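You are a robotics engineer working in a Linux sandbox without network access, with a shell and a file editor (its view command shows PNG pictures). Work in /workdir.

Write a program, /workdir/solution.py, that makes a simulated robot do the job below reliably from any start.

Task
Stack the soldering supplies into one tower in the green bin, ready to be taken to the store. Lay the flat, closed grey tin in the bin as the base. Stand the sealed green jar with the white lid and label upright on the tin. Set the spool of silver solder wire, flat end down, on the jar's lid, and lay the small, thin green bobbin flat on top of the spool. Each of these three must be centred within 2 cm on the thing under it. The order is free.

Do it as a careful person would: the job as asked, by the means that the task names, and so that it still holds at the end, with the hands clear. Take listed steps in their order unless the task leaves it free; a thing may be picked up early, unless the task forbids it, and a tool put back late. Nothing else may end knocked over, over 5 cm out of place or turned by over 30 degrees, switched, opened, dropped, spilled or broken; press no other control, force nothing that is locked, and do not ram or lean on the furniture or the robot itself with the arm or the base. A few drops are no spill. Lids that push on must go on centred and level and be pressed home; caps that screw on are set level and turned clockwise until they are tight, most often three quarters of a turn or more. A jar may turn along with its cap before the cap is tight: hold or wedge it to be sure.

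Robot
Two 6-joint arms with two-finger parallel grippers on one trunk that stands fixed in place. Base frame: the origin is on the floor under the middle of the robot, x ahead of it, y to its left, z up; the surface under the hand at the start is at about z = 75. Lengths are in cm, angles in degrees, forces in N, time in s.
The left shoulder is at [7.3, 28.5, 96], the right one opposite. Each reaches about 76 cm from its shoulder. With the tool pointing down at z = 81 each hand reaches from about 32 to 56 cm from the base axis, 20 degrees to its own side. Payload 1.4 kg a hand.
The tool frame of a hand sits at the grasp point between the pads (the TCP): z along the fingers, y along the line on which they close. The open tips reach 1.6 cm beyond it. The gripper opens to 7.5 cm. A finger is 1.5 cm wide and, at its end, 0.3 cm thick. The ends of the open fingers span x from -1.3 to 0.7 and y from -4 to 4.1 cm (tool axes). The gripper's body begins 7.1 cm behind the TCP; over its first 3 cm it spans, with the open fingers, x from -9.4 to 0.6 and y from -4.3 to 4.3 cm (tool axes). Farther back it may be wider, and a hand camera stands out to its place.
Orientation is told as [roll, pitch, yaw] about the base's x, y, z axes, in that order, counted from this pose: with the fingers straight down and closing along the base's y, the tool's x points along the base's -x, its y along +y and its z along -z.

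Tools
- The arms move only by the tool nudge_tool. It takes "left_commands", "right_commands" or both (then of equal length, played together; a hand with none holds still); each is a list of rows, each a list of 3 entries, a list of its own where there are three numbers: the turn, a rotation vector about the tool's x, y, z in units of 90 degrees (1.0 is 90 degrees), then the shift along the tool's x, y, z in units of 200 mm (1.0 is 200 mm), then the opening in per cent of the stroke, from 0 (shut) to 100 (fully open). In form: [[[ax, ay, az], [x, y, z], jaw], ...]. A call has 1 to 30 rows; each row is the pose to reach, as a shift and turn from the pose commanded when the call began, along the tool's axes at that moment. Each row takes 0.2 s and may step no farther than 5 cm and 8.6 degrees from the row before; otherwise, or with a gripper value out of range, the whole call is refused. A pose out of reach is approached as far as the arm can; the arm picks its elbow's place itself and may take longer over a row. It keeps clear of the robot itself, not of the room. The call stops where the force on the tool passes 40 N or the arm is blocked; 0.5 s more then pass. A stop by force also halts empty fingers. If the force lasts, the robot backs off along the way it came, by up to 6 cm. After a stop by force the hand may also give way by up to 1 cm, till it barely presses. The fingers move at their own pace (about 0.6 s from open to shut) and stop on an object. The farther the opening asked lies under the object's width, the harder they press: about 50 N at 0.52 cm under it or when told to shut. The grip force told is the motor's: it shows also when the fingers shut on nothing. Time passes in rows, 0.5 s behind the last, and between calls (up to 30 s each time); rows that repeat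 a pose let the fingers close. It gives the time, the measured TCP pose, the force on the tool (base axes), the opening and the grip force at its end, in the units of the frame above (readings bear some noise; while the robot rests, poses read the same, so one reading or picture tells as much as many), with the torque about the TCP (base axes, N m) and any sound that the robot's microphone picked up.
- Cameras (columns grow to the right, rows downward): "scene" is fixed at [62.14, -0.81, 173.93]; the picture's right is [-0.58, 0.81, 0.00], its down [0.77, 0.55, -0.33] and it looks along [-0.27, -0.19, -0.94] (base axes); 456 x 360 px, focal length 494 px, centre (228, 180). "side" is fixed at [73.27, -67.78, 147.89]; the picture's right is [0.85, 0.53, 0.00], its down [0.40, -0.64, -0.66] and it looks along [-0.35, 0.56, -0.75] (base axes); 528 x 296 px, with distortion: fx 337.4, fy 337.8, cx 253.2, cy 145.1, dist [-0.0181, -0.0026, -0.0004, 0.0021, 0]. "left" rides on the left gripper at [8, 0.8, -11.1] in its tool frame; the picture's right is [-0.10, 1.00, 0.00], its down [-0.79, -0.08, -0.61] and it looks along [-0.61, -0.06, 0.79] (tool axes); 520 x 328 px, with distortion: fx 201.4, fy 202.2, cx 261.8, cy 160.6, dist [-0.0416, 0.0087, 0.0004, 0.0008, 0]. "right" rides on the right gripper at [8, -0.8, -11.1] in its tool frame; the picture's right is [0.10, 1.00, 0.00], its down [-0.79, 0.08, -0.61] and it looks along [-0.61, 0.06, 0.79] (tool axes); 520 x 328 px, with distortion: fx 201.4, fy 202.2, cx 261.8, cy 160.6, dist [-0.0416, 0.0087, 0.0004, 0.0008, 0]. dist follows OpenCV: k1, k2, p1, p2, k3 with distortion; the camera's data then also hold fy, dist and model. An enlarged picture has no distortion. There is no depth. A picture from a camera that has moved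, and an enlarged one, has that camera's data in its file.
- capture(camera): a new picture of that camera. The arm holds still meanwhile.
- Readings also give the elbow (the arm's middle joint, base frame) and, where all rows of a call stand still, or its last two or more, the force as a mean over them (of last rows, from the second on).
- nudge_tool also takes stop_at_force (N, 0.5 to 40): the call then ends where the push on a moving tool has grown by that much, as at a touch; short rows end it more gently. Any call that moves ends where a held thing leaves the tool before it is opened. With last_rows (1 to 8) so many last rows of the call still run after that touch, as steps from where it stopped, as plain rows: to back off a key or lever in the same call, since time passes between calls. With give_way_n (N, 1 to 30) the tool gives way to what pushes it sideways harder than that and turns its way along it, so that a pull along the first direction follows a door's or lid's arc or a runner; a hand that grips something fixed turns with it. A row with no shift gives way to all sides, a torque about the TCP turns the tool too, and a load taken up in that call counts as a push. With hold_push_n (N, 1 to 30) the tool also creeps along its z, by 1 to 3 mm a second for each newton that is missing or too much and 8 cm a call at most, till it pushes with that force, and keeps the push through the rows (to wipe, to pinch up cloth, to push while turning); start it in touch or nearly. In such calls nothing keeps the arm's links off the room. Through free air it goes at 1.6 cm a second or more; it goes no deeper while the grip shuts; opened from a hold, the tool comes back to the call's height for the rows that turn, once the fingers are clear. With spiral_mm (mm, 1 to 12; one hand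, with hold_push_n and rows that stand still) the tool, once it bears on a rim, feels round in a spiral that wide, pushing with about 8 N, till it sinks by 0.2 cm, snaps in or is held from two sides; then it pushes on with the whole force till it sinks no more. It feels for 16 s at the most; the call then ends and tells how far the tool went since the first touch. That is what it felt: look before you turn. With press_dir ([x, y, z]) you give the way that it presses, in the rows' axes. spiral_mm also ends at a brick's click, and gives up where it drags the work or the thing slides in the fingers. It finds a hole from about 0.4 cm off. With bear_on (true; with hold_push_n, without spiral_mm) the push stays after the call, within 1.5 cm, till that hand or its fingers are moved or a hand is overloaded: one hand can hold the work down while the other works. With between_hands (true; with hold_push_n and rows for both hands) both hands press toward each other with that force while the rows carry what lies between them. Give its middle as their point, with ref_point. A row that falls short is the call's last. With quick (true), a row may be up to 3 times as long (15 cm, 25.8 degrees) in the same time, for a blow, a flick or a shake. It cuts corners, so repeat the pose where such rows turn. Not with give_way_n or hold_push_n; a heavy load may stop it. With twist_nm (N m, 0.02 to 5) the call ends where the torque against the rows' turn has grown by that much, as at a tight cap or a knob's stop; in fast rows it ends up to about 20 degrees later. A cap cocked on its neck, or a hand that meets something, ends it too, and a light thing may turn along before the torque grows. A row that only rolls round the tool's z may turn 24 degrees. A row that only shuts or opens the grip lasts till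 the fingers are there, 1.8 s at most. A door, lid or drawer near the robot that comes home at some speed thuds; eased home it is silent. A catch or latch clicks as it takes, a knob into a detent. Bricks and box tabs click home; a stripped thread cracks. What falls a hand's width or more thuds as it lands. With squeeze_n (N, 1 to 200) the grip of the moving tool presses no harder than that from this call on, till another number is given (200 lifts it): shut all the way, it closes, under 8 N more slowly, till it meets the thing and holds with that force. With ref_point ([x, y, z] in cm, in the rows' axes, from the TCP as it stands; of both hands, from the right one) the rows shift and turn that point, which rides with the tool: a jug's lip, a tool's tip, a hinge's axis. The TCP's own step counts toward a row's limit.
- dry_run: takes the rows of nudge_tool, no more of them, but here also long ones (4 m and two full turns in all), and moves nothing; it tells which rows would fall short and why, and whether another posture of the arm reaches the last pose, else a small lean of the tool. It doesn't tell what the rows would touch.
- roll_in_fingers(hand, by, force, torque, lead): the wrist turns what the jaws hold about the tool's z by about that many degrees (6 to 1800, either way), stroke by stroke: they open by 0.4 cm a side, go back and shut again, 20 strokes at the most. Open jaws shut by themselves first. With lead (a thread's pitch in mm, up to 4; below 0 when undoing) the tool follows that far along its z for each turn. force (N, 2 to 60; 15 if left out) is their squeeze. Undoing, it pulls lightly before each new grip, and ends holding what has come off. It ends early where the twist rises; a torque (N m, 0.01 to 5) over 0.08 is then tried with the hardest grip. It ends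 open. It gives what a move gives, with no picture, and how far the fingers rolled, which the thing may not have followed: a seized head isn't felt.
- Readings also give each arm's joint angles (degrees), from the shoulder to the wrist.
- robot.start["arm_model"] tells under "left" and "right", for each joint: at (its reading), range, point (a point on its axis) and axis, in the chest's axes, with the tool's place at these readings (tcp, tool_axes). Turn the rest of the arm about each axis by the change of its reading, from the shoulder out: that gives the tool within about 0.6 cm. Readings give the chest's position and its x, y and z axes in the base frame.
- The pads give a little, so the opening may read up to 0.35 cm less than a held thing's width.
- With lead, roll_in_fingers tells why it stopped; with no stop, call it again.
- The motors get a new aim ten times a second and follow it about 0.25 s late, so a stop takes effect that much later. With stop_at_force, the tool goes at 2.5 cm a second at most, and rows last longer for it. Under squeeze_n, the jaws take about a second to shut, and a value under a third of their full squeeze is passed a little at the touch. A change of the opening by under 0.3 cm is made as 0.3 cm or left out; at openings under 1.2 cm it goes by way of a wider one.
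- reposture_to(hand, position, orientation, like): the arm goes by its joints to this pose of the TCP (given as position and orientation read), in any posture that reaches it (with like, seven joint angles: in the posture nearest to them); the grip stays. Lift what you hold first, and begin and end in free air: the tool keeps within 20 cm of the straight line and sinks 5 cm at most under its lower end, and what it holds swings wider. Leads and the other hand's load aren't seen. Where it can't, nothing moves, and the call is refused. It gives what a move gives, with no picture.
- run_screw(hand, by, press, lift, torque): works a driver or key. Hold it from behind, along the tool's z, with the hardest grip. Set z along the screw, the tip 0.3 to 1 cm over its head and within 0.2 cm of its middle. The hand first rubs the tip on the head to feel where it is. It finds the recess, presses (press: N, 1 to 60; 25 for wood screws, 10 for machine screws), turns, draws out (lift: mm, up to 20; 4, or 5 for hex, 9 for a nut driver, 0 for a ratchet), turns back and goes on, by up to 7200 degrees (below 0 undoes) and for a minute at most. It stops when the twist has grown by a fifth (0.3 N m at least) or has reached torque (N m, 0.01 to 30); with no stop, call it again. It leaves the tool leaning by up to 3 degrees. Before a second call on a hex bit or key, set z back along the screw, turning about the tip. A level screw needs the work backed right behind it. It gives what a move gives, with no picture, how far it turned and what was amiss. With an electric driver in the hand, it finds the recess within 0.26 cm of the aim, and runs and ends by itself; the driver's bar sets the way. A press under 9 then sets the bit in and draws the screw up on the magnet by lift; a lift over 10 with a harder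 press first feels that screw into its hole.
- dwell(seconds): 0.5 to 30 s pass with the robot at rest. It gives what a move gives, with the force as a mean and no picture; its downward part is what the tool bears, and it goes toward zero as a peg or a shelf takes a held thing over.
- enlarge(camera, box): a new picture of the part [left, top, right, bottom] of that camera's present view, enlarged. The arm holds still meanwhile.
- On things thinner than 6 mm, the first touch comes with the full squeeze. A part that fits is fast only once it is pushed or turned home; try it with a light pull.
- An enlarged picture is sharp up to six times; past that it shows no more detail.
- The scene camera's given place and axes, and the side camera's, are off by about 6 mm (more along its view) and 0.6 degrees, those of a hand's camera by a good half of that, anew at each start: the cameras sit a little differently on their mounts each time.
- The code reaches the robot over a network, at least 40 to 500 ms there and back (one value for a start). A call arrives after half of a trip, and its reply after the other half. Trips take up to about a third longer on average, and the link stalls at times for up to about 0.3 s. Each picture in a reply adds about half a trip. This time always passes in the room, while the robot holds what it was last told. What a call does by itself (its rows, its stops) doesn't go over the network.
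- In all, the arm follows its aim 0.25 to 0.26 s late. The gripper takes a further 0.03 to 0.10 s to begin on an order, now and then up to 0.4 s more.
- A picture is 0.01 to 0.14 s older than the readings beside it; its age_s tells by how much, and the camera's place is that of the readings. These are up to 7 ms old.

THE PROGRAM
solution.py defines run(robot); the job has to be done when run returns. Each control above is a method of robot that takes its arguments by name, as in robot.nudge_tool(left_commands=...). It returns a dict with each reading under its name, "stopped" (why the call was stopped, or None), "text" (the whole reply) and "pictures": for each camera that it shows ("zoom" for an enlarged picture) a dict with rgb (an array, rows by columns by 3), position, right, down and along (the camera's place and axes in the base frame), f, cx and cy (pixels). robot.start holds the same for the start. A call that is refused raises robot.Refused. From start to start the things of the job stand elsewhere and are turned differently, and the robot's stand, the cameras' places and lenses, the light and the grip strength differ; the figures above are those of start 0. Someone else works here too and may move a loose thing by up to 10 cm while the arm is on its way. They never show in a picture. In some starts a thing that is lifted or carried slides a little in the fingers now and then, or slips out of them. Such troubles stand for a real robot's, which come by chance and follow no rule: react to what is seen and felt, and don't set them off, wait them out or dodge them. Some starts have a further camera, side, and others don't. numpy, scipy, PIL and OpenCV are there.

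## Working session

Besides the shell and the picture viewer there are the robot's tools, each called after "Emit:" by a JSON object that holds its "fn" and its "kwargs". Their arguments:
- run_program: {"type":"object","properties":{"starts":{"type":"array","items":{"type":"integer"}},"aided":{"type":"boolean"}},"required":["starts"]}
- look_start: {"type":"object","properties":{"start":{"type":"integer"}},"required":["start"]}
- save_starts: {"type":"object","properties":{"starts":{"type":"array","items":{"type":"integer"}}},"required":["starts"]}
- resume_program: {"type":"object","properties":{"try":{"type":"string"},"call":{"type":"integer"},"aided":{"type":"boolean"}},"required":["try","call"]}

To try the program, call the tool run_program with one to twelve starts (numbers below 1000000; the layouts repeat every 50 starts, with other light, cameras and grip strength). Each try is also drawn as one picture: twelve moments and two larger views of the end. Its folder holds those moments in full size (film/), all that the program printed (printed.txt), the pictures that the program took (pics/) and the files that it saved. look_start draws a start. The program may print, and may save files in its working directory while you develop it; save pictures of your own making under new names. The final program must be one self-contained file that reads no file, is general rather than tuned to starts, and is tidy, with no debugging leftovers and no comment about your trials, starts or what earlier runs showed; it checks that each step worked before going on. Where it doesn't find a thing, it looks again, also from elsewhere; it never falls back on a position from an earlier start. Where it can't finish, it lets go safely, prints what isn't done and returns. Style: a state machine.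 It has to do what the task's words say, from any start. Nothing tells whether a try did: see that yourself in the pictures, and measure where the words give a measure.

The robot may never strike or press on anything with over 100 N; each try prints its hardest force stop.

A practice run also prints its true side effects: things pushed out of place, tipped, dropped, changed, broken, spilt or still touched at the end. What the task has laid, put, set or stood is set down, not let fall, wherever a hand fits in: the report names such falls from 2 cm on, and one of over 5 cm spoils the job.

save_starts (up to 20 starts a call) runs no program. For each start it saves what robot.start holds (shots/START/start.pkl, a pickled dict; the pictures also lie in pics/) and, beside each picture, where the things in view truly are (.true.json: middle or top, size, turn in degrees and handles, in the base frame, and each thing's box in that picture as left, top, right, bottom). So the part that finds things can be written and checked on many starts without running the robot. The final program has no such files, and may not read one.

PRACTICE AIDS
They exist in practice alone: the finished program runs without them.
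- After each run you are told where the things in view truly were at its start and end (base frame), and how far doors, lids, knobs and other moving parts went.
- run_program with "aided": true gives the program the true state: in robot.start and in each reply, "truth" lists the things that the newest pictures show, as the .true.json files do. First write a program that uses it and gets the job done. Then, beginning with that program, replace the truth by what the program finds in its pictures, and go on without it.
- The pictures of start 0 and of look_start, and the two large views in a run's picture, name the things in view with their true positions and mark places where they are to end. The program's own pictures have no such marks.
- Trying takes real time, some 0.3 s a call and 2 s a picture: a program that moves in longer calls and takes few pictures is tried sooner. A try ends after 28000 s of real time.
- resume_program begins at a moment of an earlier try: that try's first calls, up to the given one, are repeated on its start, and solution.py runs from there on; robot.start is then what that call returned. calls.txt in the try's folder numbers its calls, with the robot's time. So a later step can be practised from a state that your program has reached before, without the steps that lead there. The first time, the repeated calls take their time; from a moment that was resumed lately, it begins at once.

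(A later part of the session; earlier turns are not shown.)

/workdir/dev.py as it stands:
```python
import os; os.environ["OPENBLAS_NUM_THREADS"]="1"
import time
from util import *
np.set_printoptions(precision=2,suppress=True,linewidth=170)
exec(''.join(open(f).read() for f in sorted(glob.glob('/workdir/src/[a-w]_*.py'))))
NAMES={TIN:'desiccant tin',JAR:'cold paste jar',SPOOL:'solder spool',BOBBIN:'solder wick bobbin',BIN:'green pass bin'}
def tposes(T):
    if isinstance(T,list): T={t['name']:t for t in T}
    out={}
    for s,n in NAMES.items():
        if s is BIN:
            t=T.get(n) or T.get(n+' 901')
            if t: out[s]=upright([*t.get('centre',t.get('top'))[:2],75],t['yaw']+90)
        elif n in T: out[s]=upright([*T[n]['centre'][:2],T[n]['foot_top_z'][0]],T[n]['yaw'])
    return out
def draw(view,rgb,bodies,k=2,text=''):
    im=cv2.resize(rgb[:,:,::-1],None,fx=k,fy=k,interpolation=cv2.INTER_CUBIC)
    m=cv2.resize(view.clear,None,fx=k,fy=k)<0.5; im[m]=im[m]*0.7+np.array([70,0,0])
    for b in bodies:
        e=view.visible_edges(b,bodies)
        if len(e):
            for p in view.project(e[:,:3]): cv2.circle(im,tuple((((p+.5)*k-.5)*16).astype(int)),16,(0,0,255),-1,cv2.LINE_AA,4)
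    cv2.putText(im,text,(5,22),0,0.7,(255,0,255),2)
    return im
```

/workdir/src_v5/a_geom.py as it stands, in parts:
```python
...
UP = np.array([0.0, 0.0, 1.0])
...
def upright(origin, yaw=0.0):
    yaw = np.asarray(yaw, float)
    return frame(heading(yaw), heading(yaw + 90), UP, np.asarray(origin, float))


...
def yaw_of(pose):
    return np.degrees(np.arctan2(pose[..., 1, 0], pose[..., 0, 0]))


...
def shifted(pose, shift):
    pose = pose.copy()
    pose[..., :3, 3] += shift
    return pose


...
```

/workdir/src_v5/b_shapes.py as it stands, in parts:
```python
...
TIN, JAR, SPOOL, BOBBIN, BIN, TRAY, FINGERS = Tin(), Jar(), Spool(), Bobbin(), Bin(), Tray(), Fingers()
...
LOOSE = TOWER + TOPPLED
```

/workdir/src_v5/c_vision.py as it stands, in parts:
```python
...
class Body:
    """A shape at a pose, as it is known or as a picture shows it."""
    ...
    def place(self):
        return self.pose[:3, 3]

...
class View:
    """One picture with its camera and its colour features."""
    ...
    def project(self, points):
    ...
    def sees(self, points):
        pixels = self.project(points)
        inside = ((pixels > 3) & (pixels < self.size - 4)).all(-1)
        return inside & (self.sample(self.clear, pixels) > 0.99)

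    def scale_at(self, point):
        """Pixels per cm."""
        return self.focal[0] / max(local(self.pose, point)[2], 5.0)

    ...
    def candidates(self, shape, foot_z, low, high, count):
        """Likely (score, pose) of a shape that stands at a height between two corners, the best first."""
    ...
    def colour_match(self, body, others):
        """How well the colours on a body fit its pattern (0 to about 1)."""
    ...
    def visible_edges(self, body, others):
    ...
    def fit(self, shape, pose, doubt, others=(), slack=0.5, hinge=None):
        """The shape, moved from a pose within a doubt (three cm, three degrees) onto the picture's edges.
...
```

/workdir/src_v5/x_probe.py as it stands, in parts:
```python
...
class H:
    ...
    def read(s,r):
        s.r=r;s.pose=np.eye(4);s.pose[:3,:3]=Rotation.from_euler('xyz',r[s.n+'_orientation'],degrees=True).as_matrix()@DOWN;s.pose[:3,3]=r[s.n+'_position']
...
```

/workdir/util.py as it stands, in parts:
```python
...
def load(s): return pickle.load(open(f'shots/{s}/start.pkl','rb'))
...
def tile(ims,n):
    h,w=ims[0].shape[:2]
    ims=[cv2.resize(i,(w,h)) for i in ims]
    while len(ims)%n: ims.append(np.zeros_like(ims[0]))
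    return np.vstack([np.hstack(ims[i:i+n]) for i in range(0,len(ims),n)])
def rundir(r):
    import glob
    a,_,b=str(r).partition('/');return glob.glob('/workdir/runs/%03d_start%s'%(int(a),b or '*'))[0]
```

```bash
cd /workdir && sed -n 284,322p src/e_plan.py; for s in 508 520 543; do echo "== $s"; grep -nE "DROPPED|bob|The tower|Not" runs/039_start$s/debug.txt | tail -14 | cut -c1-260; done
```

```text
            cost = 0.25 * np.linalg.norm(shift) + (5 if np.linalg.norm(pose[:3, 3] + shift - home) > BIN_PLAY else 0)
            if cost < best_cost and pose[0, 3] - pull - 12 > self.furniture.front and self.without(*TOWER).slide(shift):
                cost += 1.5 * len(self.in_bins_way(shift)) + self.after(BIN, shifted(pose, shift)).site_cost(level)
                if cost < best_cost:
                    best_cost, best = cost, shift
        return best

    def in_bins_way(self, shift):
        track = np.array([shifted(self.things[BIN].pose, part * shift) for part in (0.25, 0.5, 0.75, 1)])
        centres = carry(track, BIN.spheres[:, :3])
        return [s for s in TOWER if s in self.things and not self.in_bin(self.things[s].place)
                and gap_to(self.things[s], centres, BIN.spheres[:, 3]).min() < 1.0]

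    def slide(self, shift):
        """The best way to slide the bin by one of its long walls."""
        pose, opening = self.things[BIN].pose, opening_for(BIN)
        x, y, turn, lean = grid([-7.8, -6.5, -4, 0, 4, 6.5, 7.8], [-7.5, 7.5], [0, 180], np.arange(0, 61, 4)).T
        spots = spots_at(carry(pose, np.column_stack([x, y, BIN.tip + tip_depth(lean)])), yaw_of(pose) + turn, lean)
        target, lift, moves = shifted(pose, shift), lift_over(BIN, BENCH_Z) * UP, []
        for hand in self.hands:
            cost = sum(self.after(BIN, shifted(pose, way)).strain(hand, spots, [way, way + lift], opening, [BIN])
                       for way in (0 * shift, shift / 2, shift))
            centres, radii = Posture(hand.base, tool_pose(spots)).spheres(hand.side, opening)
            cost[gap_to(self.things[BIN], centres, radii) < 0.5] = np.inf
            take = spots[cost.argmin()]
            moves.append(Move(cost.min(), Purpose.SLIDE, hand, BIN, take, displaced(take, shift), pose, target))
        return cheapest(moves)

    # -- moves that only prepare another --------------------------------------

    def free_places(self, shape, later=None):
        """Places on the bench, away from the bin and out of the way of a later move."""
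        nearest = max(self.furniture.front + shape.radius + 3, 28)
        places = grid(np.arange(nearest, 58, 4), np.arange(-36, 37, 4), [BENCH_Z])
        for middle in [self.things[BIN].place] + ([later.origin[:3, 3], later.target[:3, 3]] if later else []):
            places = places[(abs(places - middle)[:, :2] > [shape.radius + 14, shape.radius + 11]).any(1)]
        if later:
            ends = Posture(later.hand.base, tool_pose([later.take, later.leave]))
            centres, radii = ends.spheres(later.hand.side, STROKE)
== 508
128:  #114 look [ 0.1  0.  -0. ] [ 0. -0. -0.] bin? m0.75 s0.1 e-0.1,+0.5 | bob m0.96 s1.0 e-0.1,+0.3
137:DROPPED 124 bobbin [-1.3 -2.7] tin[48.7, 12.2, 76.1] t0 jar[48.6, 12.4, 79.8] t0 spool[48.4, 12.5, 85.1] t0 bobbin[34.0, -38.8, 75.4] t0 bin[50.0, 12.3, 78.0] t0
144:  #132 look [ 0.   0.4 -0.5] [-0.3  0.2 -0. ] bin m0.97 s1.0 | tra m1.00 s1.0 | tin? m0.00 s0.5 e-0.1,+0.7 | jar? m0.00 s0.4 e-0.2,+0.6 | spo m0.85 s1.0 e+0.0,+0.6 | bob m0.96 s1.0 e-0.2,+0.5
146:[survey -> CHOOSE] t=191 cpu=14 front 20.0 bin[49.9 12.9 75. ] tra[44.8 48.  75. ] tin[48.6 12.8 75.4] jar[48.4 13.  76.8] spo[48.4 13.1 83.1] bob[ 33.8 -38.3  75. ] mounts [[7.82, 0.88, -10.55], [7.86, -0.62, -11.34]]
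147:right hand, bobbin: set it on the tower
150:  #134 look [-0.2  0.2  0. ] [ 0.1 -0.2 -0. ] bob m0.97 s1.0 e-0.1,+0.4
153:  #137 look [-0. -0.  0.] [ 0.  -0.1 -0. ] bob m0.97 s1.0 e-0.1,+0.5
162:DROPPED 147 bobbin [-1.4 -6.9] tin[48.7, 12.2, 76.1] t0 jar[48.6, 12.4, 79.8] t0 spool[48.4, 12.5, 85.1] t0 bobbin[43.2, 9.1, 77.6] t90 bin[50.0, 12.3, 78.0] t0
178:  #163 look [ 0.2 -0.3 -0.2] [-0.4  0.1  0.8] bin m0.96 s0.8 e+0.0,+0.5 | tra m0.86 s0.5 | tin? m0.00 s0.4 e+0.1,+0.5 | jar? m0.00 s0.3 e+0.0,+0.7 | spo m0.97 s0.5 e+0.1,+0.6 | bob m0.87 s0.5 e+4.9,+2.7
179:[survey -> CHOOSE] t=240 cpu=16 front 20.0 bin[50.  12.8 75. ] tra[44.5 48.3 75. ] tin[48.8 12.7 75.4] jar[48.6 13.1 76.8] spo[48.5 13.1 83.1] bob[48.1 11.8 87.1] mounts [[7.82, 0.88, -10.55], [7.86, -0.62, -11.34]]
181:  #166 look [ 0.1  0.5 -0.5] [-0.4  0.2  0.1] bin m0.97 s1.0 | tra m1.00 s1.0 | tin? m0.00 s0.5 e+0.0,+0.5 | jar? m0.00 s0.4 e-0.0,+0.7 | spo? m0.00 s0.8 e+0.1,+0.7 | bob? m0.52 s1.0 e+4.9,+2.8
182:  #166 look [ 0.3 -0.   0. ] [ 0.2 -0.  -0.2] bin m0.97 s0.6 | tra m1.00 s1.0 | tin? m0.00 s0.2 e+0.0,+0.4 | jar? m0.00 s0.7 e-0.0,+0.5 | spo? m0.00 s0.6 e+0.1,+0.5 | bob m0.74 s1.0 e+4.8,+2.8
183:[inspect -> FINISH] t=245 cpu=17 tin[48.8 12.7 75.4]  jar[48.6 13.1 76.8]  spo[48.5 13.1 83.1]  bob[48.1 11.8 87.1]
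184:The tower stands in the bin.
== 520
45:  #37 look [-0.  -0.1  0.1] [ 0.1 -0.  -0. ] bin m0.82 s0.6 e-0.2,-0.4 | jar m0.86 s1.0 e-0.2,-0.5 | tra m0.79 s0.6 | bob m1.00 s0.2 e-0.3,-0.4 | spo m0.91 s1.0 e-0.2,-0.4 | tin m0.96 s0.6 e-0.1,-0.4
48:  #40 look [ 0. -0.  0.] [ 0.  -0.2 -0.1] bin m0.84 s0.5 e-0.2,-0.3 | jar m0.90 s1.0 e-0.2,-0.5 | tra m0.61 s0.6 | bob? m0.00 s0.1 e-0.3,-0.4 | spo m0.95 s0.8 e-0.2,-0.4 | tin m0.90 s0.4 e-0.1,-0.3
93:right hand, bobbin: set it on the tower
96:  #84 look [-0.   0.1 -0. ] [ 0.1 -0.3  0.5] bin m0.93 s0.5 e-0.1,-0.4 | tra m0.72 s0.9 | bob m0.97 s1.0 e-0.3,-0.4 | jar m0.86 s0.4 e+0.2,-0.4 | spo m0.67 s0.7 e-0.1,+0.2
99:  #87 look [-0.1 -0.   0.2] [-0.3 -0.1 -0.1] bin m0.73 s0.5 e-0.1,-0.4 | tra m0.63 s0.6 | bob m0.98 s1.0 e-0.3,-0.5 | jar? m1.00 s0.1 e+0.2,-0.4
108:DROPPED 97 bobbin [-6.2 -3.5] tin[58.5, -13.3, 76.1] t0 jar[58.3, -13.5, 79.8] t0 spool[58.4, -13.6, 85.1] t0 bobbin[53.0, -17.3, 76.7] t156 bin[60.0, -13.5, 78.0] t0
116:  #105 look [ 0.  -0.1 -0.4] [0.3 0.  0.2] bin m0.82 s0.3 | tra m1.00 s0.2 | spo m0.93 s0.5 e-0.2,-0.2 | bob m0.70 s0.6 e+5.1,+4.1
117:[survey -> CHOOSE] t=188 cpu=7 front 29.5 bin[ 59.9 -13.7  75. ] tra[55.2 22.  75. ] tin[ 58.4 -13.6  75.4] jar[ 58.5 -13.7  76.8] spo[ 58.4 -13.8  83.1] bob[ 58.1 -13.2  87.1] mounts [[7.94, 1.13, -11.49], [8.07, -0.79, -11.48]]
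118:  #107 look [0.1 0.  0.2] [ 0.1 -0.2 -0.5] bin m0.90 s1.0 | tra m1.00 s0.7 | tin? m0.00 s0.5 e-0.1,-0.2 | jar? m0.00 s0.8 e+0.3,-0.1 | spo? m0.00 s0.8 e+0.1,-0.1 | bob? m0.51 s1.0 e+5.2,+4.2
119:  #107 look [-0.1 -0.1 -0.3] [ 0.2 -0.1  0.1] bin m0.82 s0.3 | tra m1.00 s0.2 | spo? m0.00 s0.3 e+0.1,-0.2 | bob? m0.52 s0.9 e+5.2,+4.2
121:  #109 look [ 0.  -0.   0.1] [ 0.1  0.  -0. ] bin m0.96 s0.9 e-0.1,-0.2 | tra m1.00 s0.9 | tin m0.82 s0.4 e-0.1,-0.3 | jar? m0.00 s0.5 e+0.2,-0.1 | spo m0.93 s0.7 e-0.0,-0.2 | bob? m0.43 s1.0 e+5.1,+4.2
123:  #111 look [0. 0. 0.] [0.  0.1 0. ] bin m0.94 s0.7 e-0.1,-0.2 | tra m1.00 s0.9 | tin? m0.00 s0.4 e-0.1,-0.3 | jar? m0.00 s0.6 e+0.3,-0.1 | spo m0.94 s0.7 e+0.0,-0.2 | bob m0.78 s0.7 e+4.9,+3.1
124:[inspect -> FINISH] t=197 cpu=8 tin[ 58.4 -13.6  75.4]  jar[ 58.6 -13.6  76.8]  spo[ 58.4 -13.8  83.1]  bob[ 57.9 -14.2  87.1]
126:The tower stands in the bin.
== 543
17:  #14 look [ 0.1 -0.1 -0. ] [-0.1 -0.1 -0.1] bin? m1.00 s0.1 e-0.7,+1.0 | tin m0.90 s1.0 e-0.8,+1.0 | spo? m0.47 s0.1 e-0.5,+1.1 | bob m0.96 s0.3 e-0.8,+1.0 | jar m0.86 s0.3 e-0.6,+1.2
76:  #69 look [0.  0.3 0.3] [-0.   0.1  0.1] bin m0.92 s0.6 e-0.6,+1.1 | tra m0.93 s0.2 | bob m0.98 s0.6 e-0.8,+1.0 | tin? m0.00 s0.4 e-0.6,+1.1 | jar m0.78 s0.8 e-0.6,+1.1 | HELD m0.98 tilt1 e-0.6,+1.1,+0.1 tt1
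79:  #72 look [0. 0. 0.] [-0.2  0.   0.1] bin m0.90 s0.6 e-0.6,+1.1 | tra? m0.00 s0.1 | bob m0.97 s0.5 e-0.8,+1.0 | tin? m0.00 s0.4 e-0.6,+1.1 | jar m0.57 s0.6 e-0.6,+1.0 | HELD m0.99 tilt1 e-0.6,+1.1,+0.1 tt0
86:  #80 look [ 0.1 -0.1 -0. ] [-0.1 -0.  -0.1] bin m0.76 s0.9 e-0.6,+1.1 | tra m0.93 s0.2 | bob m0.98 s0.7 e-0.8,+1.1 | tin? m0.00 s0.3 e-0.6,+1.1 | jar? m0.00 s0.4 e-0.7,+1.0 | spo m0.96 s0.9 e-0.7,+1.2
88:right hand, bobbin: set it on the tower
91:  #82 look [-0.1  0.1 -0.2] [ 1.1 -0.8  0.1] bin m0.96 s0.5 e-0.6,+1.0 | tra m0.66 s0.5 | bob m0.96 s1.0 e-0.9,+1.1 | jar m0.87 s0.6 e-0.6,+1.2 | spo m0.87 s0.4 e-0.6,+1.2
94:  #85 look [ 0.1 -0.1  0.2] [-0.  -0.1 -0.5] bin? m1.00 s0.1 e-0.6,+1.0 | tra m0.61 s0.5 | bob m0.95 s1.0 e-0.9,+1.1
103:DROPPED 95 bobbin [-1.8 -5.6] tin[42.0, 0.2, 76.1] t0 jar[42.0, 0.0, 79.8] t0 spool[42.0, -0.1, 85.1] t0 bobbin[38.5, -5.2, 76.7] t156 bin[41.9, 0.0, 78.0] t0
144:  #135 look [-0.1  0.1 -0. ] [-0.3  0.   0. ] bin m0.79 s0.5 e-0.7,+1.1 | tin? m0.00 s0.2 e-0.6,+1.1 | jar m0.91 s0.7 e-0.6,+1.2 | spo m0.97 s0.8 e-0.6,+1.1 | bob m0.75 s0.9 e+3.1,+4.8
145:[survey -> CHOOSE] t=200 cpu=12 front 18.5 bin[41.2  1.1 75. ] tra[36.2 36.8 75. ] tin[41.4  1.3 75.4] jar[41.4  1.2 76.8] spo[41.4  1.  83.1] bob[41.6 -0.4 87.1] mounts [[7.94, 0.38, -11.2], [8.33, -0.73, -10.96]]
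147:  #138 look [ 0.2 -0.3  0.1] [ 0.4 -0.  -0.4] bin m0.94 s1.0 | tra m1.00 s1.0 | tin? m0.00 s0.4 e-0.5,+1.1 | jar? m0.00 s0.7 e-0.5,+1.2 | spo? m0.00 s0.8 e-0.5,+1.1 | bob m0.58 s1.0 e+2.3,+5.6
148:  #138 look [-0.4  0.3  0.1] [ 0.3  0.2 -0.3] bin m0.84 s0.5 | tra m1.00 s0.2 | tin? m0.00 s0.1 e-0.6,+0.9 | jar? m0.00 s0.6 e-0.5,+1.0 | spo? m0.00 s0.7 e-0.6,+0.9 | bob m0.59 s0.7 e+2.5,+6.4
149:[inspect -> FINISH] t=204 cpu=12 tin[41.4  1.3 75.4]  jar[41.4  1.2 76.8]  spo[41.4  1.  83.1]  bob[41.6 -0.4 87.1]
150:The tower stands in the bin.
```

```bash
cd /workdir && cat util.py | head -60; ls runs | sed 's/_start.*//' | uniq -c | tail -12; cat mk_top.py t_top.py | head -80
```

```text
import pickle, json, glob, numpy as np
def load(s): return pickle.load(open(f'shots/{s}/start.pkl','rb'))
def truth(s):
    T={}
    for f in sorted(glob.glob(f'shots/{s}/pics/*.true.json')):
        for t in json.load(open(f))['things']:
            k=t['name']
            c=t.get('centre',t.get('top'))
            while k in T and T[k].get('centre',T[k].get('top'))!=c: k+='+'
            T.setdefault(k,t)
    return T
import cv2
def proj(p,X):
    d=np.asarray(X,float)-p['position']; z=d@p['along']
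    x=(d@p['right'])/z; y=(d@p['down'])/z
    if 'dist' in p:
        k1,k2,p1,p2,k3=p['dist']; r=x*x+y*y; g=1+k1*r+k2*r*r+k3*r**3
        x,y=x*g+2*p1*x*y+p2*(r+2*x*x), y*g+p1*(r+2*y*y)+2*p2*x*y
    return np.stack([np.where(z>0,p['cx']+p['f']*x,-1e4),p['cy']+p.get('fy',p['f'])*y],-1)
def ortho(p,z,x0=0,x1=110,y0=-80,y1=80,s=3):
    xs=np.arange(x1,x0,-1/s);ys=np.arange(y1,y0,-1/s)
    X,Y=np.meshgrid(xs,ys,indexing='ij')
    uv=proj(p,np.stack([X,Y,X*0+z],-1)).astype(np.float32)
    return cv2.remap(p['rgb'],uv[...,0]-.5,uv[...,1]-.5,cv2.INTER_LINEAR)[:,:,::-1].copy()
def tile(ims,n):
    h,w=ims[0].shape[:2]
    ims=[cv2.resize(i,(w,h)) for i in ims]
    while len(ims)%n: ims.append(np.zeros_like(ims[0]))
    return np.vstack([np.hstack(ims[i:i+n]) for i in range(0,len(ims),n)])
def rundir(r):
    import glob
    a,_,b=str(r).partition('/');return glob.glob('/workdir/runs/%03d_start%s'%(int(a),b or '*'))[0]
     12 028
      2 029
      1 030
      1 031
      1 032
      1 033
      8 034
     12 035
     12 036
     12 037
     12 038
     12 039
"""collects pictures with toppled things: (run, call, pic, view pose, clear, truth)"""
from dev import *
out=[]
for d in sorted(glob.glob('runs/019_*'))+['runs/018_start41','runs/018_start48']:
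    log,obs=pickle.load(open(d+'/log.pkl','rb'))
    for n,pose,clear,B in obs:
        for k in (n,n-1):
            if log[k][0]!='capture': continue
            (cam,pic),=log[k][2]['pictures'].items()
            if (pic['rgb'].shape[0]*pic['rgb'].shape[1]+7)//8==len(clear): break
        T={t['name']:t for t in log[k][2].get('truth') or []}
        lying=[s for s in (JAR,SPOOL) if NAMES[s] in T and T[NAMES[s]]['tilt']>60 and T[NAMES[s]]['centre'][2]<78.3]
        if lying: out.append((d[5:],k,cam,pic,pose,clear,B,T))
pickle.dump(out,open('top.pkl','wb'));print(len(out));print(out[0][-1][NAMES[JAR]])
for s in (JAR,SPOOL):
    ims=[]
    for r,k,cam,pic,pose,clear,B,T in out:
        t=T.get(NAMES[s])
        if t and t['tilt']>60 and t['centre'][2]<78.3:
            v=View(pic);v.pose=pose;c=np.array(t['centre'],float);p=v.project(c[None])[0];h=v.scale_at(c)*7
            M=np.array([[90/h,0,90-90/h*p[0]],[0,90/h,90-90/h*p[1]]]);im=cv2.warpAffine(pic['rgb'][:,:,::-1],M,(180,180),flags=cv2.INTER_CUBIC)
            cv2.putText(im,'%s/%d %s'%(r[9:],k,cam[:2]),(2,12),0,.4,(255,0,255),1);ims.append(im)
    print(len(ims));cv2.imwrite('pics/%s.png'%s.name,tile([ims[int(i)] for i in np.linspace(0,len(ims)-1,48)],8))
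from dev import *
import sys
D=pickle.load(open('top.pkl','rb'));S={s.name:s for s in [*LOOSE,BIN,TRAY]}
YAW={}
for r,k,cam,pic,pose,clear,B,T in D:
    if 'lid' in T and NAMES[JAR] in T:
        d=np.array(T['lid']['centre'])-T[NAMES[JAR]]['centre'];YAW[r,JAR,T[NAMES[JAR]]['yaw']]=np.degrees(np.arctan2(d[1],d[0]))
    for n,p,c in B:
        if n=='toppled spool' and NAMES[SPOOL] in T: YAW.setdefault((r,SPOOL,T[NAMES[SPOOL]]['yaw']),yaw_of(p))
def one(i):
    r,k,cam,pic,pose,clear,B,T=D[i];res=[]
    v=View(pic);v.pose=pose;v.clear=np.unpackbits(clear)[:v.clear.size].reshape(v.clear.shape).astype(np.float32)
    for s in (JAR,SPOOL):
        t=T.get(NAMES[s])
        if not(t and t['tilt']>60 and t['centre'][2]<78.3): continue
        yaw=YAW.get((r,s,t['yaw']),np.nan);tb=Body(s.twin,upright([*t['centre'][:2],75],np.nan_to_num(yaw)))
        others=[Body(S[n],p) for n,p,c in B if S[n] not in (s,s.twin) and not (S[n].twin and S[n].round and any(m=='toppled '+n for m,_,_ in B))]
        v.visible_edges(tb,others)
        if tb.shown<.6: continue
        t0=time.time();F=[]
        for sc,p in v.toppled_candidates(s.twin,*SEARCH_AREA,others):
            b=v.fit(s.twin,p,(.5,.5,.3,.7,.7,8),others,1.6*s.search[0]);b.sc=sc;b.cm=v.colour_match(b,others);b.merit=b.match*b.cm*np.sqrt(sc)*ramp(b.shown,.1,.6)
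            b.good=np.hypot(*(b.place-tb.place)[:2])<3 and not abs(wrap(yaw_of(b.pose)-yaw))>12;F.append(b)
        F.sort(key=lambda b:-b.merit);f=lambda b:'%s m%.2f c%.2f sc%.2f cm%.1f M%.2f e%.1f,%.1f,%.0f'%('+' if b.good else '-',b.match,b.closeness,b.sc,b.cm,b.merit,*(b.place-tb.place)[:2],wrap(yaw_of(b.pose)-yaw))
        ok=bool(F) and F[0].good and F[0].match>.62 and F[0].closeness>.45 and F[0].merit>.33
        txt='%s %s/%d %s %s sh%.1f %.1fs '%('ok ' if ok else 'BAD',r[9:],k,cam[:2],s.name,tb.shown,time.time()-t0)+' | '.join(map(f,F[:1]+[b for b in F if b.good!=F[0].good][:1]))
        p=v.project(tb.middle[None])[0];h=v.scale_at(tb.middle)*7;M=np.array([[100/h,0,100-100/h*p[0]],[0,100/h,100-100/h*p[1]]]);im=cv2.warpAffine(pic['rgb'][:,:,::-1],M,(200,200),flags=cv2.INTER_CUBIC)
        if F:
            for q in v.project(v.visible_edges(F[0],others)[:,:3]): cv2.circle(im,tuple((M@[*q,1]).round().astype(int)),1,(0,0,255),-1)
        cv2.putText(im,'%s/%d %.2f'%(r[9:],k,F[0].match if F else 0),(2,12),0,.4,(255,0,255),1)
        res.append((ok,txt,im,s.name,F[0].match if F else 0))
    return res
if __name__=='__main__':
    import multiprocessing as mp
    R=sum(mp.Pool(2).map(one,range(len(D))),[])
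    for ok,txt,*_ in R:
        if not ok or sys.argv[1:]: print(txt)
    for n in ('jar','spool'): print(n,sum(x[0] for x in R if x[3]==n),sum(x[3]==n for x in R),np.percentile([x[4] for x in R if x[3]==n and x[0]],[5,25,50]))
    bad=[x[2] for x in R if not x[0]]
    if bad: cv2.imwrite('pics/a.png',tile(bad[:28],7))
```

```bash
cd /workdir && cat > mk_cap.py <<'E'
"""collects pictures with the spool on the tower, bare or under the bobbin"""
from dev import *
import os
out=[]
for d in sorted(glob.glob('runs/03[5-9]_*')):
    if not os.path.exists(d+'/log.pkl'): continue
    log,obs=pickle.load(open(d+'/log.pkl','rb'))
    for n,pose,clear,B in obs:
        Z={a:p for a,p,c in B}
        if 'spool' not in Z or abs(Z['spool'][2,3]-83.1)>1 or 'jar' not in Z: continue
        for k in (n,n-1):
            if log[k][0]!='capture': continue
            (cam,pic),=log[k][2]['pictures'].items()
            if (pic['rgb'].shape[0]*pic['rgb'].shape[1]+7)//8==len(clear): break
        pos='bobbin' in Z and abs(Z['bobbin'][2,3]-87.1)<1 and log[k][2]['left_width']>6 and log[k][2]['right_width']>6 and '039' not in d
        out.append((d[5:],k,cam,pic,pose,clear,B,pos))
pickle.dump(out,open('cap.pkl','wb'));print(len(out),sum(o[-1] for o in out))
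E
python3 mk_cap.py
```

```text
Traceback (most recent call last):
  File "/workdir/mk_cap.py", line 15, in <module>
    pos='bobbin' in Z and abs(Z['bobbin'][2,3]-87.1)<1 and log[k][2]['left_width']>6 and log[k][2]['right_width']>6 and '039' not in d
                                                           ~~~~~~~~~^^^^^^^^^^^^^^
KeyError: 'left_width'
```

```bash
cd /workdir && python3 - <<'E'
s=open('mk_cap.py').read()
s=s.replace("        pos='bobbin'","        W=next(r for _,_,r in log[k::-1] if 'left_width' in r)\n        if min(W['left_width'],W['right_width'])<6.3: continue\n        pos='bobbin'").replace(" and log[k][2]['left_width']>6 and log[k][2]['right_width']>6","")
open('mk_cap.py','w').write(s)
E
python3 mk_cap.py
cat > t_cap.py <<'E'
from dev import *
import sys
D=pickle.load(open('cap.pkl','rb'));S={s.name:s for s in [*LOOSE,BIN,TRAY]}
def one(i):
    r,k,cam,pic,pose,clear,B,pos=D[i]
    v=View(pic);v.pose=pose;v.clear=np.unpackbits(clear)[:v.clear.size].reshape(v.clear.shape).astype(np.float32)
    Z={S[n]:Body(S[n],p) for n,p,c in B};sp=Z[SPOOL];sp.pose=upright([*sp.place[:2],83.1],yaw_of(sp.pose))
    others=[b for s,b in Z.items() if s is not BOBBIN]
    t=Body(BOBBIN,shifted(sp.pose,4*UP));v.visible_edges(t,others)
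    if t.shown<.3: return None
    d=(.5,.5,.5,.7,.7,8)
    c=v.candidates(BOBBIN,87.1,*sp.place[:2]+[[-3],[3]],1);b=None
    if c: b=v.fit(BOBBIN,c[0][1],d,others,.4);bb=(c[0][0],b.match,b.closeness,v.colour_match(b,others),b.shown)
    else: bb=(0,)*5
    c=v.candidates(SPOOL,83.1,*sp.place[:2]+[[-1.5],[1.5]],1)
    if c: s=v.fit(SPOOL,c[0][1],d,others,.4);ss=(c[0][0],s.match,s.closeness,v.colour_match(s,others),s.shown)
    else: ss=(0,)*5
    p=v.project(t.place[None])[0];h=v.scale_at(t.place)*4.5;M=np.array([[80/h,0,80-80/h*p[0]],[0,80/h,80-80/h*p[1]]]);im=cv2.warpAffine(pic['rgb'][:,:,::-1],M,(160,160),flags=cv2.INTER_CUBIC)
    cv2.putText(im,'%s/%d%s'%(r[9:],k,'+' if pos else '-'),(2,12),0,.4,(255,0,255),1)
    return r,k,cam,pos,bb,ss,np.linalg.norm(v.eye-t.place),t.shown,im
if __name__=='__main__':
    import multiprocessing as mp
    R=[x for x in mp.Pool(2).map(one,range(len(D))) if x];pickle.dump(R,open('cap2.pkl','wb'))
    for cams in (('left','right'),('scene',),('side',)):
        for pos in (1,0):
            X=np.array([[*x[4],*x[5],x[6]] for x in R if x[2] in cams and x[3]==pos]);print(cams,pos,len(X))
            if len(X): print(np.percentile(X,[0,5,25,50,75,95,100],axis=0))
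E
time python3 t_cap.py
```

```text
351 143
('left', 'right') 1 47
[[ 0.5   0.81  0.53  0.94  0.67  0.16  0.4   0.24  0.09  0.78 18.63]
 [ 0.53  0.85  0.57  0.96  1.    0.24  0.53  0.32  0.2   0.89 18.83]
 [ 0.55  0.9   0.62  0.99  1.    0.31  0.7   0.4   0.37  1.   19.6 ]
 [ 0.57  0.93  0.7   1.    1.    0.33  0.81  0.53  0.55  1.   20.2 ]
 [ 0.59  0.96  0.75  1.    1.    0.37  0.86  0.56  0.64  1.   21.75]
 [ 0.63  0.99  0.8   1.    1.    0.4   0.91  0.62  0.69  1.   23.85]
 [ 0.68  1.    0.82  1.    1.    0.41  0.93  0.64  0.7   1.   26.14]]
('left', 'right') 0 87
[[ 0.    0.    0.    0.    0.    0.    0.    0.    0.    0.   17.54]
 [ 0.    0.    0.    0.    0.    0.02  0.17  0.12  0.    0.14 18.04]
 [ 0.31  0.44  0.27  0.63  0.95  0.57  0.93  0.65  0.93  0.9  18.7 ]
 [ 0.32  0.58  0.38  0.75  1.    0.64  0.95  0.71  0.99  1.   20.65]
 [ 0.34  0.7   0.48  0.77  1.    0.67  0.97  0.74  1.    1.   26.38]
 [ 0.43  0.79  0.57  0.79  1.    0.74  0.98  0.78  1.    1.   36.88]
 [ 0.52  0.93  0.69  0.98  1.    0.8   0.99  0.81  1.    1.   47.48]]
('scene',) 1 43
[[  0.48   0.54   0.28   0.76   1.     0.24   0.45   0.26   0.37   0.77  80.7 ]
 [  0.51   0.6    0.38   0.87   1.     0.27   0.5    0.31   0.52   0.84  83.22]
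 [  0.55   0.83   0.58   0.96   1.     0.31   0.65   0.37   0.6    1.    91.17]
 [  0.56   0.92   0.68   0.98   1.     0.35   0.71   0.44   0.62   1.    95.6 ]
 [  0.59   1.     0.75   0.99   1.     0.37   0.81   0.5    0.65   1.   100.13]
 [  0.6    1.     0.85   1.     1.     0.4    0.84   0.59   0.68   1.   130.44]
 [  0.62   1.     0.88   1.     1.     0.44   0.85   0.61   0.7    1.   136.22]]
('scene',) 0 10
[[  0.24   0.49   0.28   0.56   1.     0.54   0.75   0.54   0.94   0.96  99.99]
 [  0.24   0.49   0.28   0.56   1.     0.55   0.75   0.54   0.94   0.96 100.79]
 [  0.24   0.54   0.29   0.57   1.     0.59   0.76   0.54   0.94   0.97 101.78]
 [  0.26   0.58   0.32   0.67   1.     0.6    0.82   0.62   0.98   1.   113.99]
 [  0.28   0.58   0.36   0.69   1.     0.65   0.84   0.66   0.98   1.   127.15]
 [  0.28   0.58   0.39   0.71   1.     0.67   0.84   0.66   0.98   1.   127.92]
 [  0.29   0.58   0.39   0.71   1.     0.67   0.84   0.67   0.98   1.   128.26]]
('side',) 1 41
[[  0.     0.     0.     0.     0.     0.     0.     0.     0.     0.    67.15]
 [  0.31   0.61   0.36   0.47   0.64   0.16   0.61   0.34   0.13   0.48  72.9 ]
 [  0.45   0.72   0.45   0.76   0.88   0.2    0.67   0.43   0.3    0.8   86.09]
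 [  0.5    0.83   0.54   0.83   1.     0.25   0.71   0.48   0.39   0.92 102.07]
 [  0.55   0.9    0.63   0.89   1.     0.33   0.8    0.55   0.52   1.   107.84]
 [  0.62   0.96   0.72   0.97   1.     0.37   0.88   0.61   0.6    1.   137.26]
 [  0.63   0.99   0.84   0.98   1.     0.4    0.88   0.61   0.67   1.   157.47]]
('side',) 0 9
[[  0.23   0.45   0.28   0.53   0.78   0.56   0.73   0.53   0.7    0.46  71.37]
 [  0.25   0.49   0.29   0.54   0.78   0.58   0.75   0.56   0.78   0.46  71.37]
 [  0.29   0.59   0.33   0.56   1.     0.62   0.79   0.61   0.9    0.77  71.58]
 [  0.3    0.75   0.43   0.63   1.     0.64   0.9    0.61   0.91   0.78  74.72]
 [  0.33   0.75   0.44   0.65   1.     0.65   0.9    0.62   0.91   1.    98.48]
 [  0.47   0.77   0.45   0.81   1.     0.65   0.94   0.67   0.94   1.   104.57]
 [  0.48   0.78   0.46   0.81   1.     0.66   0.95   0.67   0.94   1.   108.58]]
real	0m16.734s
user	0m30.810s
sys	0m0.710s
```

```bash
cd /workdir && python3 - <<'E'
from dev import *
R=pickle.load(open('cap2.pkl','rb'));ims=[]
for r,k,cam,pos,b,s,dist,sh,im in R:
    a=b[3]>s[3];c=b[0]>s[0]
    if a!=pos or c!=pos:
        print(r,k,cam,pos,np.array(b),np.array(s),round(dist),round(sh,1));ims.append(im)
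for pos in (0,1): print(np.percentile([x[4][3]-x[5][3] for x in R if x[3]==pos and x[4][1]>.55],[0,2,5,25,50,75,95,98,100]))
cv2.imwrite('pics/a.png',tile(ims[:24],8))
E
```

```text
037_start50710 130 side True [0 0 0 0 0] [0 0 0 0 0] 95 0.7
039_start508 163 right False [0.46 0.88 0.69 0.74 0.54] [0.35 0.96 0.72 0.91 0.49] 30 0.5
039_start540 113 left False [0.46 0.93 0.68 0.98 0.57] [0.4  0.93 0.74 0.96 0.52] 26 0.5
[-0.59 -0.43 -0.38 -0.28 -0.24 -0.22 -0.15 -0.13  0.02]
[0.15 0.19 0.26 0.33 0.39 0.48 0.72 0.77 0.85]
```

View /workdir/pics/a.png

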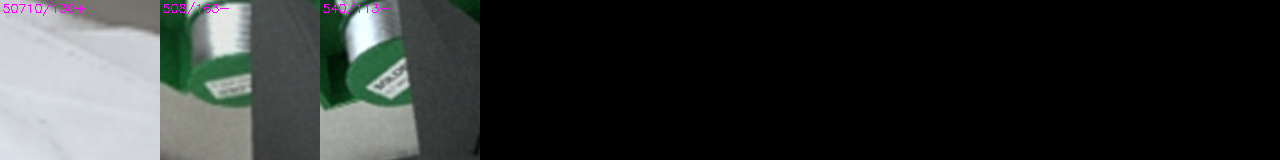

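```bash
cd /workdir && cat ed.py; for s in 502 507 510 511 515 524 525 526 540; do echo "== $s"; grep -E "DROPPED" runs/039_start$s/debug.txt | cut -c1-230; done; python3 - <<'E'
from dev import *
log,obs=pickle.load(open(rundir('39/502')+'/log.pkl','rb'))
for t in [r for k,_,r in log if k=='capture'][-1]['truth']:
    if t['name'] in NAMES.values(): print(t)
E
```

```text
def sub(p,old,new,n=1):
    p='/workdir/src/'+p+('' if p.endswith('.py') else '.py');s=open(p).read()
    assert s.count(old)>=1 and (n==0 or s.count(old)==n),(p,s.count(old),old[:60])
    open(p,'w').write(s.replace(old,new))
def between(p,a,b,new):
    """replaces from the start of a up to (not including) b"""
    p='/workdir/src/'+p+('' if p.endswith('.py') else '.py');s=open(p).read()
    i=s.index(a);j=s.index(b,i+1) if b else len(s)
    open(p,'w').write(s[:i]+new+s[j:])
== 502
DROPPED 72 spool [-4.9  5.1] tin[53.5, -10.5, 76.1] t0 jar[55.1, -11.6, 79.8] t0 spool[48.1, -7.7, 78.3] t90 bobbin[31.8, -35.4, 75.4] t0 bin[54.2, -10.0, 78.0] t0
== 507
DROPPED 72 spool [-2.6  1.6] tin[53.7, 5.0, 76.1] t0 jar[54.1, 4.4, 79.8] t0 spool[47.6, 8.1, 78.4] t90 bobbin[41.0, -13.1, 75.4] t0 bin[54.7, 5.1, 78.0] t0
== 510
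DROPPED 72 spool [-2.   2.1] tin[53.5, 0.7, 76.1] t0 jar[53.8, 0.7, 79.8] t0 spool[48.8, 3.9, 78.4] t90 bobbin[35.8, -19.7, 75.4] t0 bin[54.4, 0.9, 78.0] t0
== 511
DROPPED 25 tin [ 0.1 -6. ] tin[45.3, 17.3, 81.7] t0 jar[32.0, 20.2, 78.0] t0 spool[33.1, 35.2, 77.0] t0 bobbin[23.7, -3.9, 75.4] t0 bin[50.0, 22.2, 78.0] t0
DROPPED 48 jar [-5.1  0.9] tin[45.3, 17.3, 81.7] t0 jar[34.3, 27.4, 78.1] t90 spool[33.1, 35.2, 77.0] t0 bobbin[23.7, -3.9, 75.4] t0 bin[50.1, 22.2, 78.0] t0
DROPPED 141 spool [-4.9  3. ] tin[47.9, 19.9, 76.1] t0 jar[44.6, 23.4, 79.8] t0 spool[27.0, 21.3, 77.0] t180 bobbin[23.7, -3.9, 75.4] t0 bin[50.1, 22.1, 78.0] t0
== 515
DROPPED 24 tin [-2.4 -3.5] tin[51.0, -11.4, 76.1] t0 jar[37.0, -11.6, 78.0] t0 spool[34.1, 6.6, 77.0] t0 bobbin[28.3, -19.4, 75.4] t0 bin[55.0, -9.8, 78.0] t0
DROPPED 47 jar [-5.4  1.1] tin[51.0, -11.4, 76.1] t0 jar[28.1, -17.1, 78.1] t90 spool[34.1, 6.6, 77.0] t0 bobbin[-29.9, -34.0, 0.4] t0 bin[55.0, -9.8, 78.0] t0
DROPPED 141 spool [-2.9  3.3] tin[51.8, -11.5, 76.1] t0 jar[51.2, -12.6, 79.8] t0 spool[49.4, -5.7, 78.3] t90 bobbin[-29.9, -34.0, 0.4] t0 bin[54.9, -9.5, 78.0] t0
== 524
DROPPED 53 jar [-4.8 -0.5] tin[51.9, -4.0, 76.1] t0 jar[46.6, -1.0, 78.5] t90 spool[37.9, 7.1, 77.0] t0 bobbin[30.2, -31.2, 75.4] t0 bin[50.2, -3.6, 78.0] t0
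== 525
DROPPED 86 spool [-1.8  4.6] tin[50.5, 20.5, 76.1] t0 jar[50.6, 20.2, 79.8] t0 spool[43.2, 23.3, 78.3] t90 bobbin[24.6, 2.6, 75.4] t0 bin[49.6, 21.0, 78.0] t0
== 526
DROPPED 49 jar [-3.5  0.1] tin[56.2, 18.5, 76.1] t0 jar[47.9, 18.1, 78.4] t0 spool[36.6, 31.5, 77.0] t0 bobbin[37.1, -9.6, 75.4] t0 bin[54.5, 17.3, 78.0] t0
== 540
DROPPED 103 bobbin [-7.1 -1.1] tin[55.4, 21.9, 76.1] t0 jar[55.2, 22.1, 79.8] t0 spool[55.0, 21.9, 85.1] t0 bobbin[48.1, 20.4, 75.8] t0 bin[55.0, 21.9, 78.0] t0
{'name': 'desiccant tin', 'centre': [53.6, -10.5, 76.1], 'size': [10.0, 5.5, 1.4], 'yaw': -115.0, 'tilt': 0, 'foot_top_z': [75.4, 76.8]}
{'name': 'cold paste jar', 'centre': [53.4, -10.6, 79.8], 'size': [6.2, 6.2, 6.0], 'yaw': -111.0, 'tilt': 0, 'foot_top_z': [76.8, 82.8]}
{'name': 'solder spool', 'centre': [48.0, -7.6, 78.3], 'size': [5.8, 5.8, 4.0], 'yaw': 167.0, 'tilt': 90, 'foot_top_z': [74.2, 82.4]}
{'name': 'solder wick bobbin', 'centre': [31.8, -35.4, 75.4], 'size': [4.3, 4.3, 0.9], 'yaw': 130.0, 'tilt': 0, 'foot_top_z': [75.0, 75.9]}
```

```bash
cd /workdir && cat > mk_inbin.py <<'E'
"""collects pictures with things fallen in the bin"""
from dev import *
out=[]
CASES={'39/502':(72,SPOOL),'39/507':(72,SPOOL),'39/510':(72,SPOOL),'39/515':(141,SPOOL),'39/525':(86,SPOOL),'38/60625':(100,SPOOL),'39/524':(53,JAR),'39/508':(147,BOBBIN),'39/520':(97,BOBBIN),'39/543':(95,BOBBIN),'39/511':(141,SPOOL)}
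rows=[]
for r,(n0,s) in CASES.items():
    log,obs=pickle.load(open(rundir(r)+'/log.pkl','rb'));ims=[];c=None
    for n,pose,clear,B in obs:
        if n<=n0: continue
        for k in (n,n-1):
            if log[k][0]!='capture': continue
            (cam,pic),=log[k][2]['pictures'].items()
            if (pic['rgb'].shape[0]*pic['rgb'].shape[1]+7)//8==len(clear): break
        T={t['name']:t for t in log[k][2].get('truth') or []}
        if NAMES[s] in T: c=np.array(T[NAMES[s]]['centre'],float)
        if r=='38/60625': c=np.array([43.5,24.5,78.3])
        if c is None: continue
        v=View(pic);v.pose=pose;v.clear=np.unpackbits(clear)[:v.clear.size].reshape(v.clear.shape).astype(np.float32)
        if not v.sees(c[None]+UP)[0]: continue
        out.append((r,k,cam,pic,pose,clear,B,s.name,c))
        p=v.project(c[None])[0];h=v.scale_at(c)*9
        M=np.array([[85/h,0,85-85/h*p[0]],[0,85/h,85-85/h*p[1]]]);im=cv2.warpAffine(pic['rgb'][:,:,::-1],M,(170,170),flags=cv2.INTER_CUBIC)
        cv2.putText(im,'%s/%d %s'%(r[3:],k,cam[:2]),(2,12),0,.4,(255,0,255),1);ims.append(im)
    print(r,len(ims));rows+=(ims+[ims[0]*0]*8)[:8]
pickle.dump(out,open('inbin.pkl','wb'));cv2.imwrite('pics/a.png',tile(rows,8))
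E
python3 mk_inbin.py; grep -E "CARRY|look" runs/038_start60625/debug.txt | sed -n 22,34p | cut -c1-200
```

```text
39/502 28
39/507 22
39/510 23
39/515 22
39/525 14
38/60625 31
39/524 24
39/508 6
39/520 5
39/543 13
39/511 11
  #90 look [-0.   0.7 -0.2] [ 0.1 -0.2 -0.1] bin m0.91 s1.0 | tra m0.95 s1.0 | bob m0.96 s1.0 | tin? m0.00 s0.5 | jar m0.91 s1.0 | spo m0.72 s1.0
  #90 look [-0.  -0.  -0.4] [-0.5  0.2  0.3] bin m0.95 s0.7 | tra m0.82 s1.0 | bob m0.96 s1.0 | tin? m0.00 s0.2 | jar m0.88 s1.0 | spo m0.78 s0.7
  #92 look [ 0.1  0.7 -0. ] [0.5 0.  0.2] bin m0.78 s0.6 | tra? m1.00 s0.2 | bob m0.91 s1.0 | jar m0.92 s0.8 | spo m0.90 s1.0
  #95 look [-0. -0.  0.] [ 0.   0.  -0.1] bin m0.82 s0.5 | tra? m0.26 s0.2 | bob m0.94 s0.9 | jar m0.83 s0.7 | spo m0.92 s0.9
CARRY: the left arm stopped in row 12 (left hand): the held thing left the tool; the commanded pose is now the measured one
  #106 look [-0.   0.1 -0.3] [-0.  -0.2 -0.5] bin m0.92 s0.8 | tin? m0.00 s0.2 | jar m0.87 s1.0
  #109 look [ 0.1  0.7 -0.1] [ 0.1 -0.2 -0.1] bin m0.91 s1.0 | tra m0.93 s1.0 | bob m0.96 s1.0 | tin? m0.00 s0.5 | jar m0.92 s1.0
  #109 look [ 0.1 -0.1 -0.4] [-0.4  0.1  0.3] bin m0.98 s0.7 | tra m0.88 s1.0 | bob m0.96 s1.0 | tin? m0.00 s0.1 | jar m0.83 s1.0
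  #111 look [-0.1 -0.   0.3] [ 0.5 -0.5 -0.7] bin m0.99 s0.6 | jar m0.90 s0.4
  #113 look [ 0. -0. -0.] [-0.3  0.  -0.2] bin m1.00 s0.5 | jar? m0.89 s0.2
  #115 look [ 0. -0.  0.] [-0.4 -0.   0. ] bin? m1.00 s0.1 | tra m0.89 s0.4 | bob m0.95 s1.0
  #117 look [0.  0.1 0.3] [-1.1 -0.   0.3] bin m0.99 s0.7 | tra m0.95 s0.6 | tin? m0.00 s0.2
  #119 look [0. 0. 0.] [0. 0. 0.] 
```

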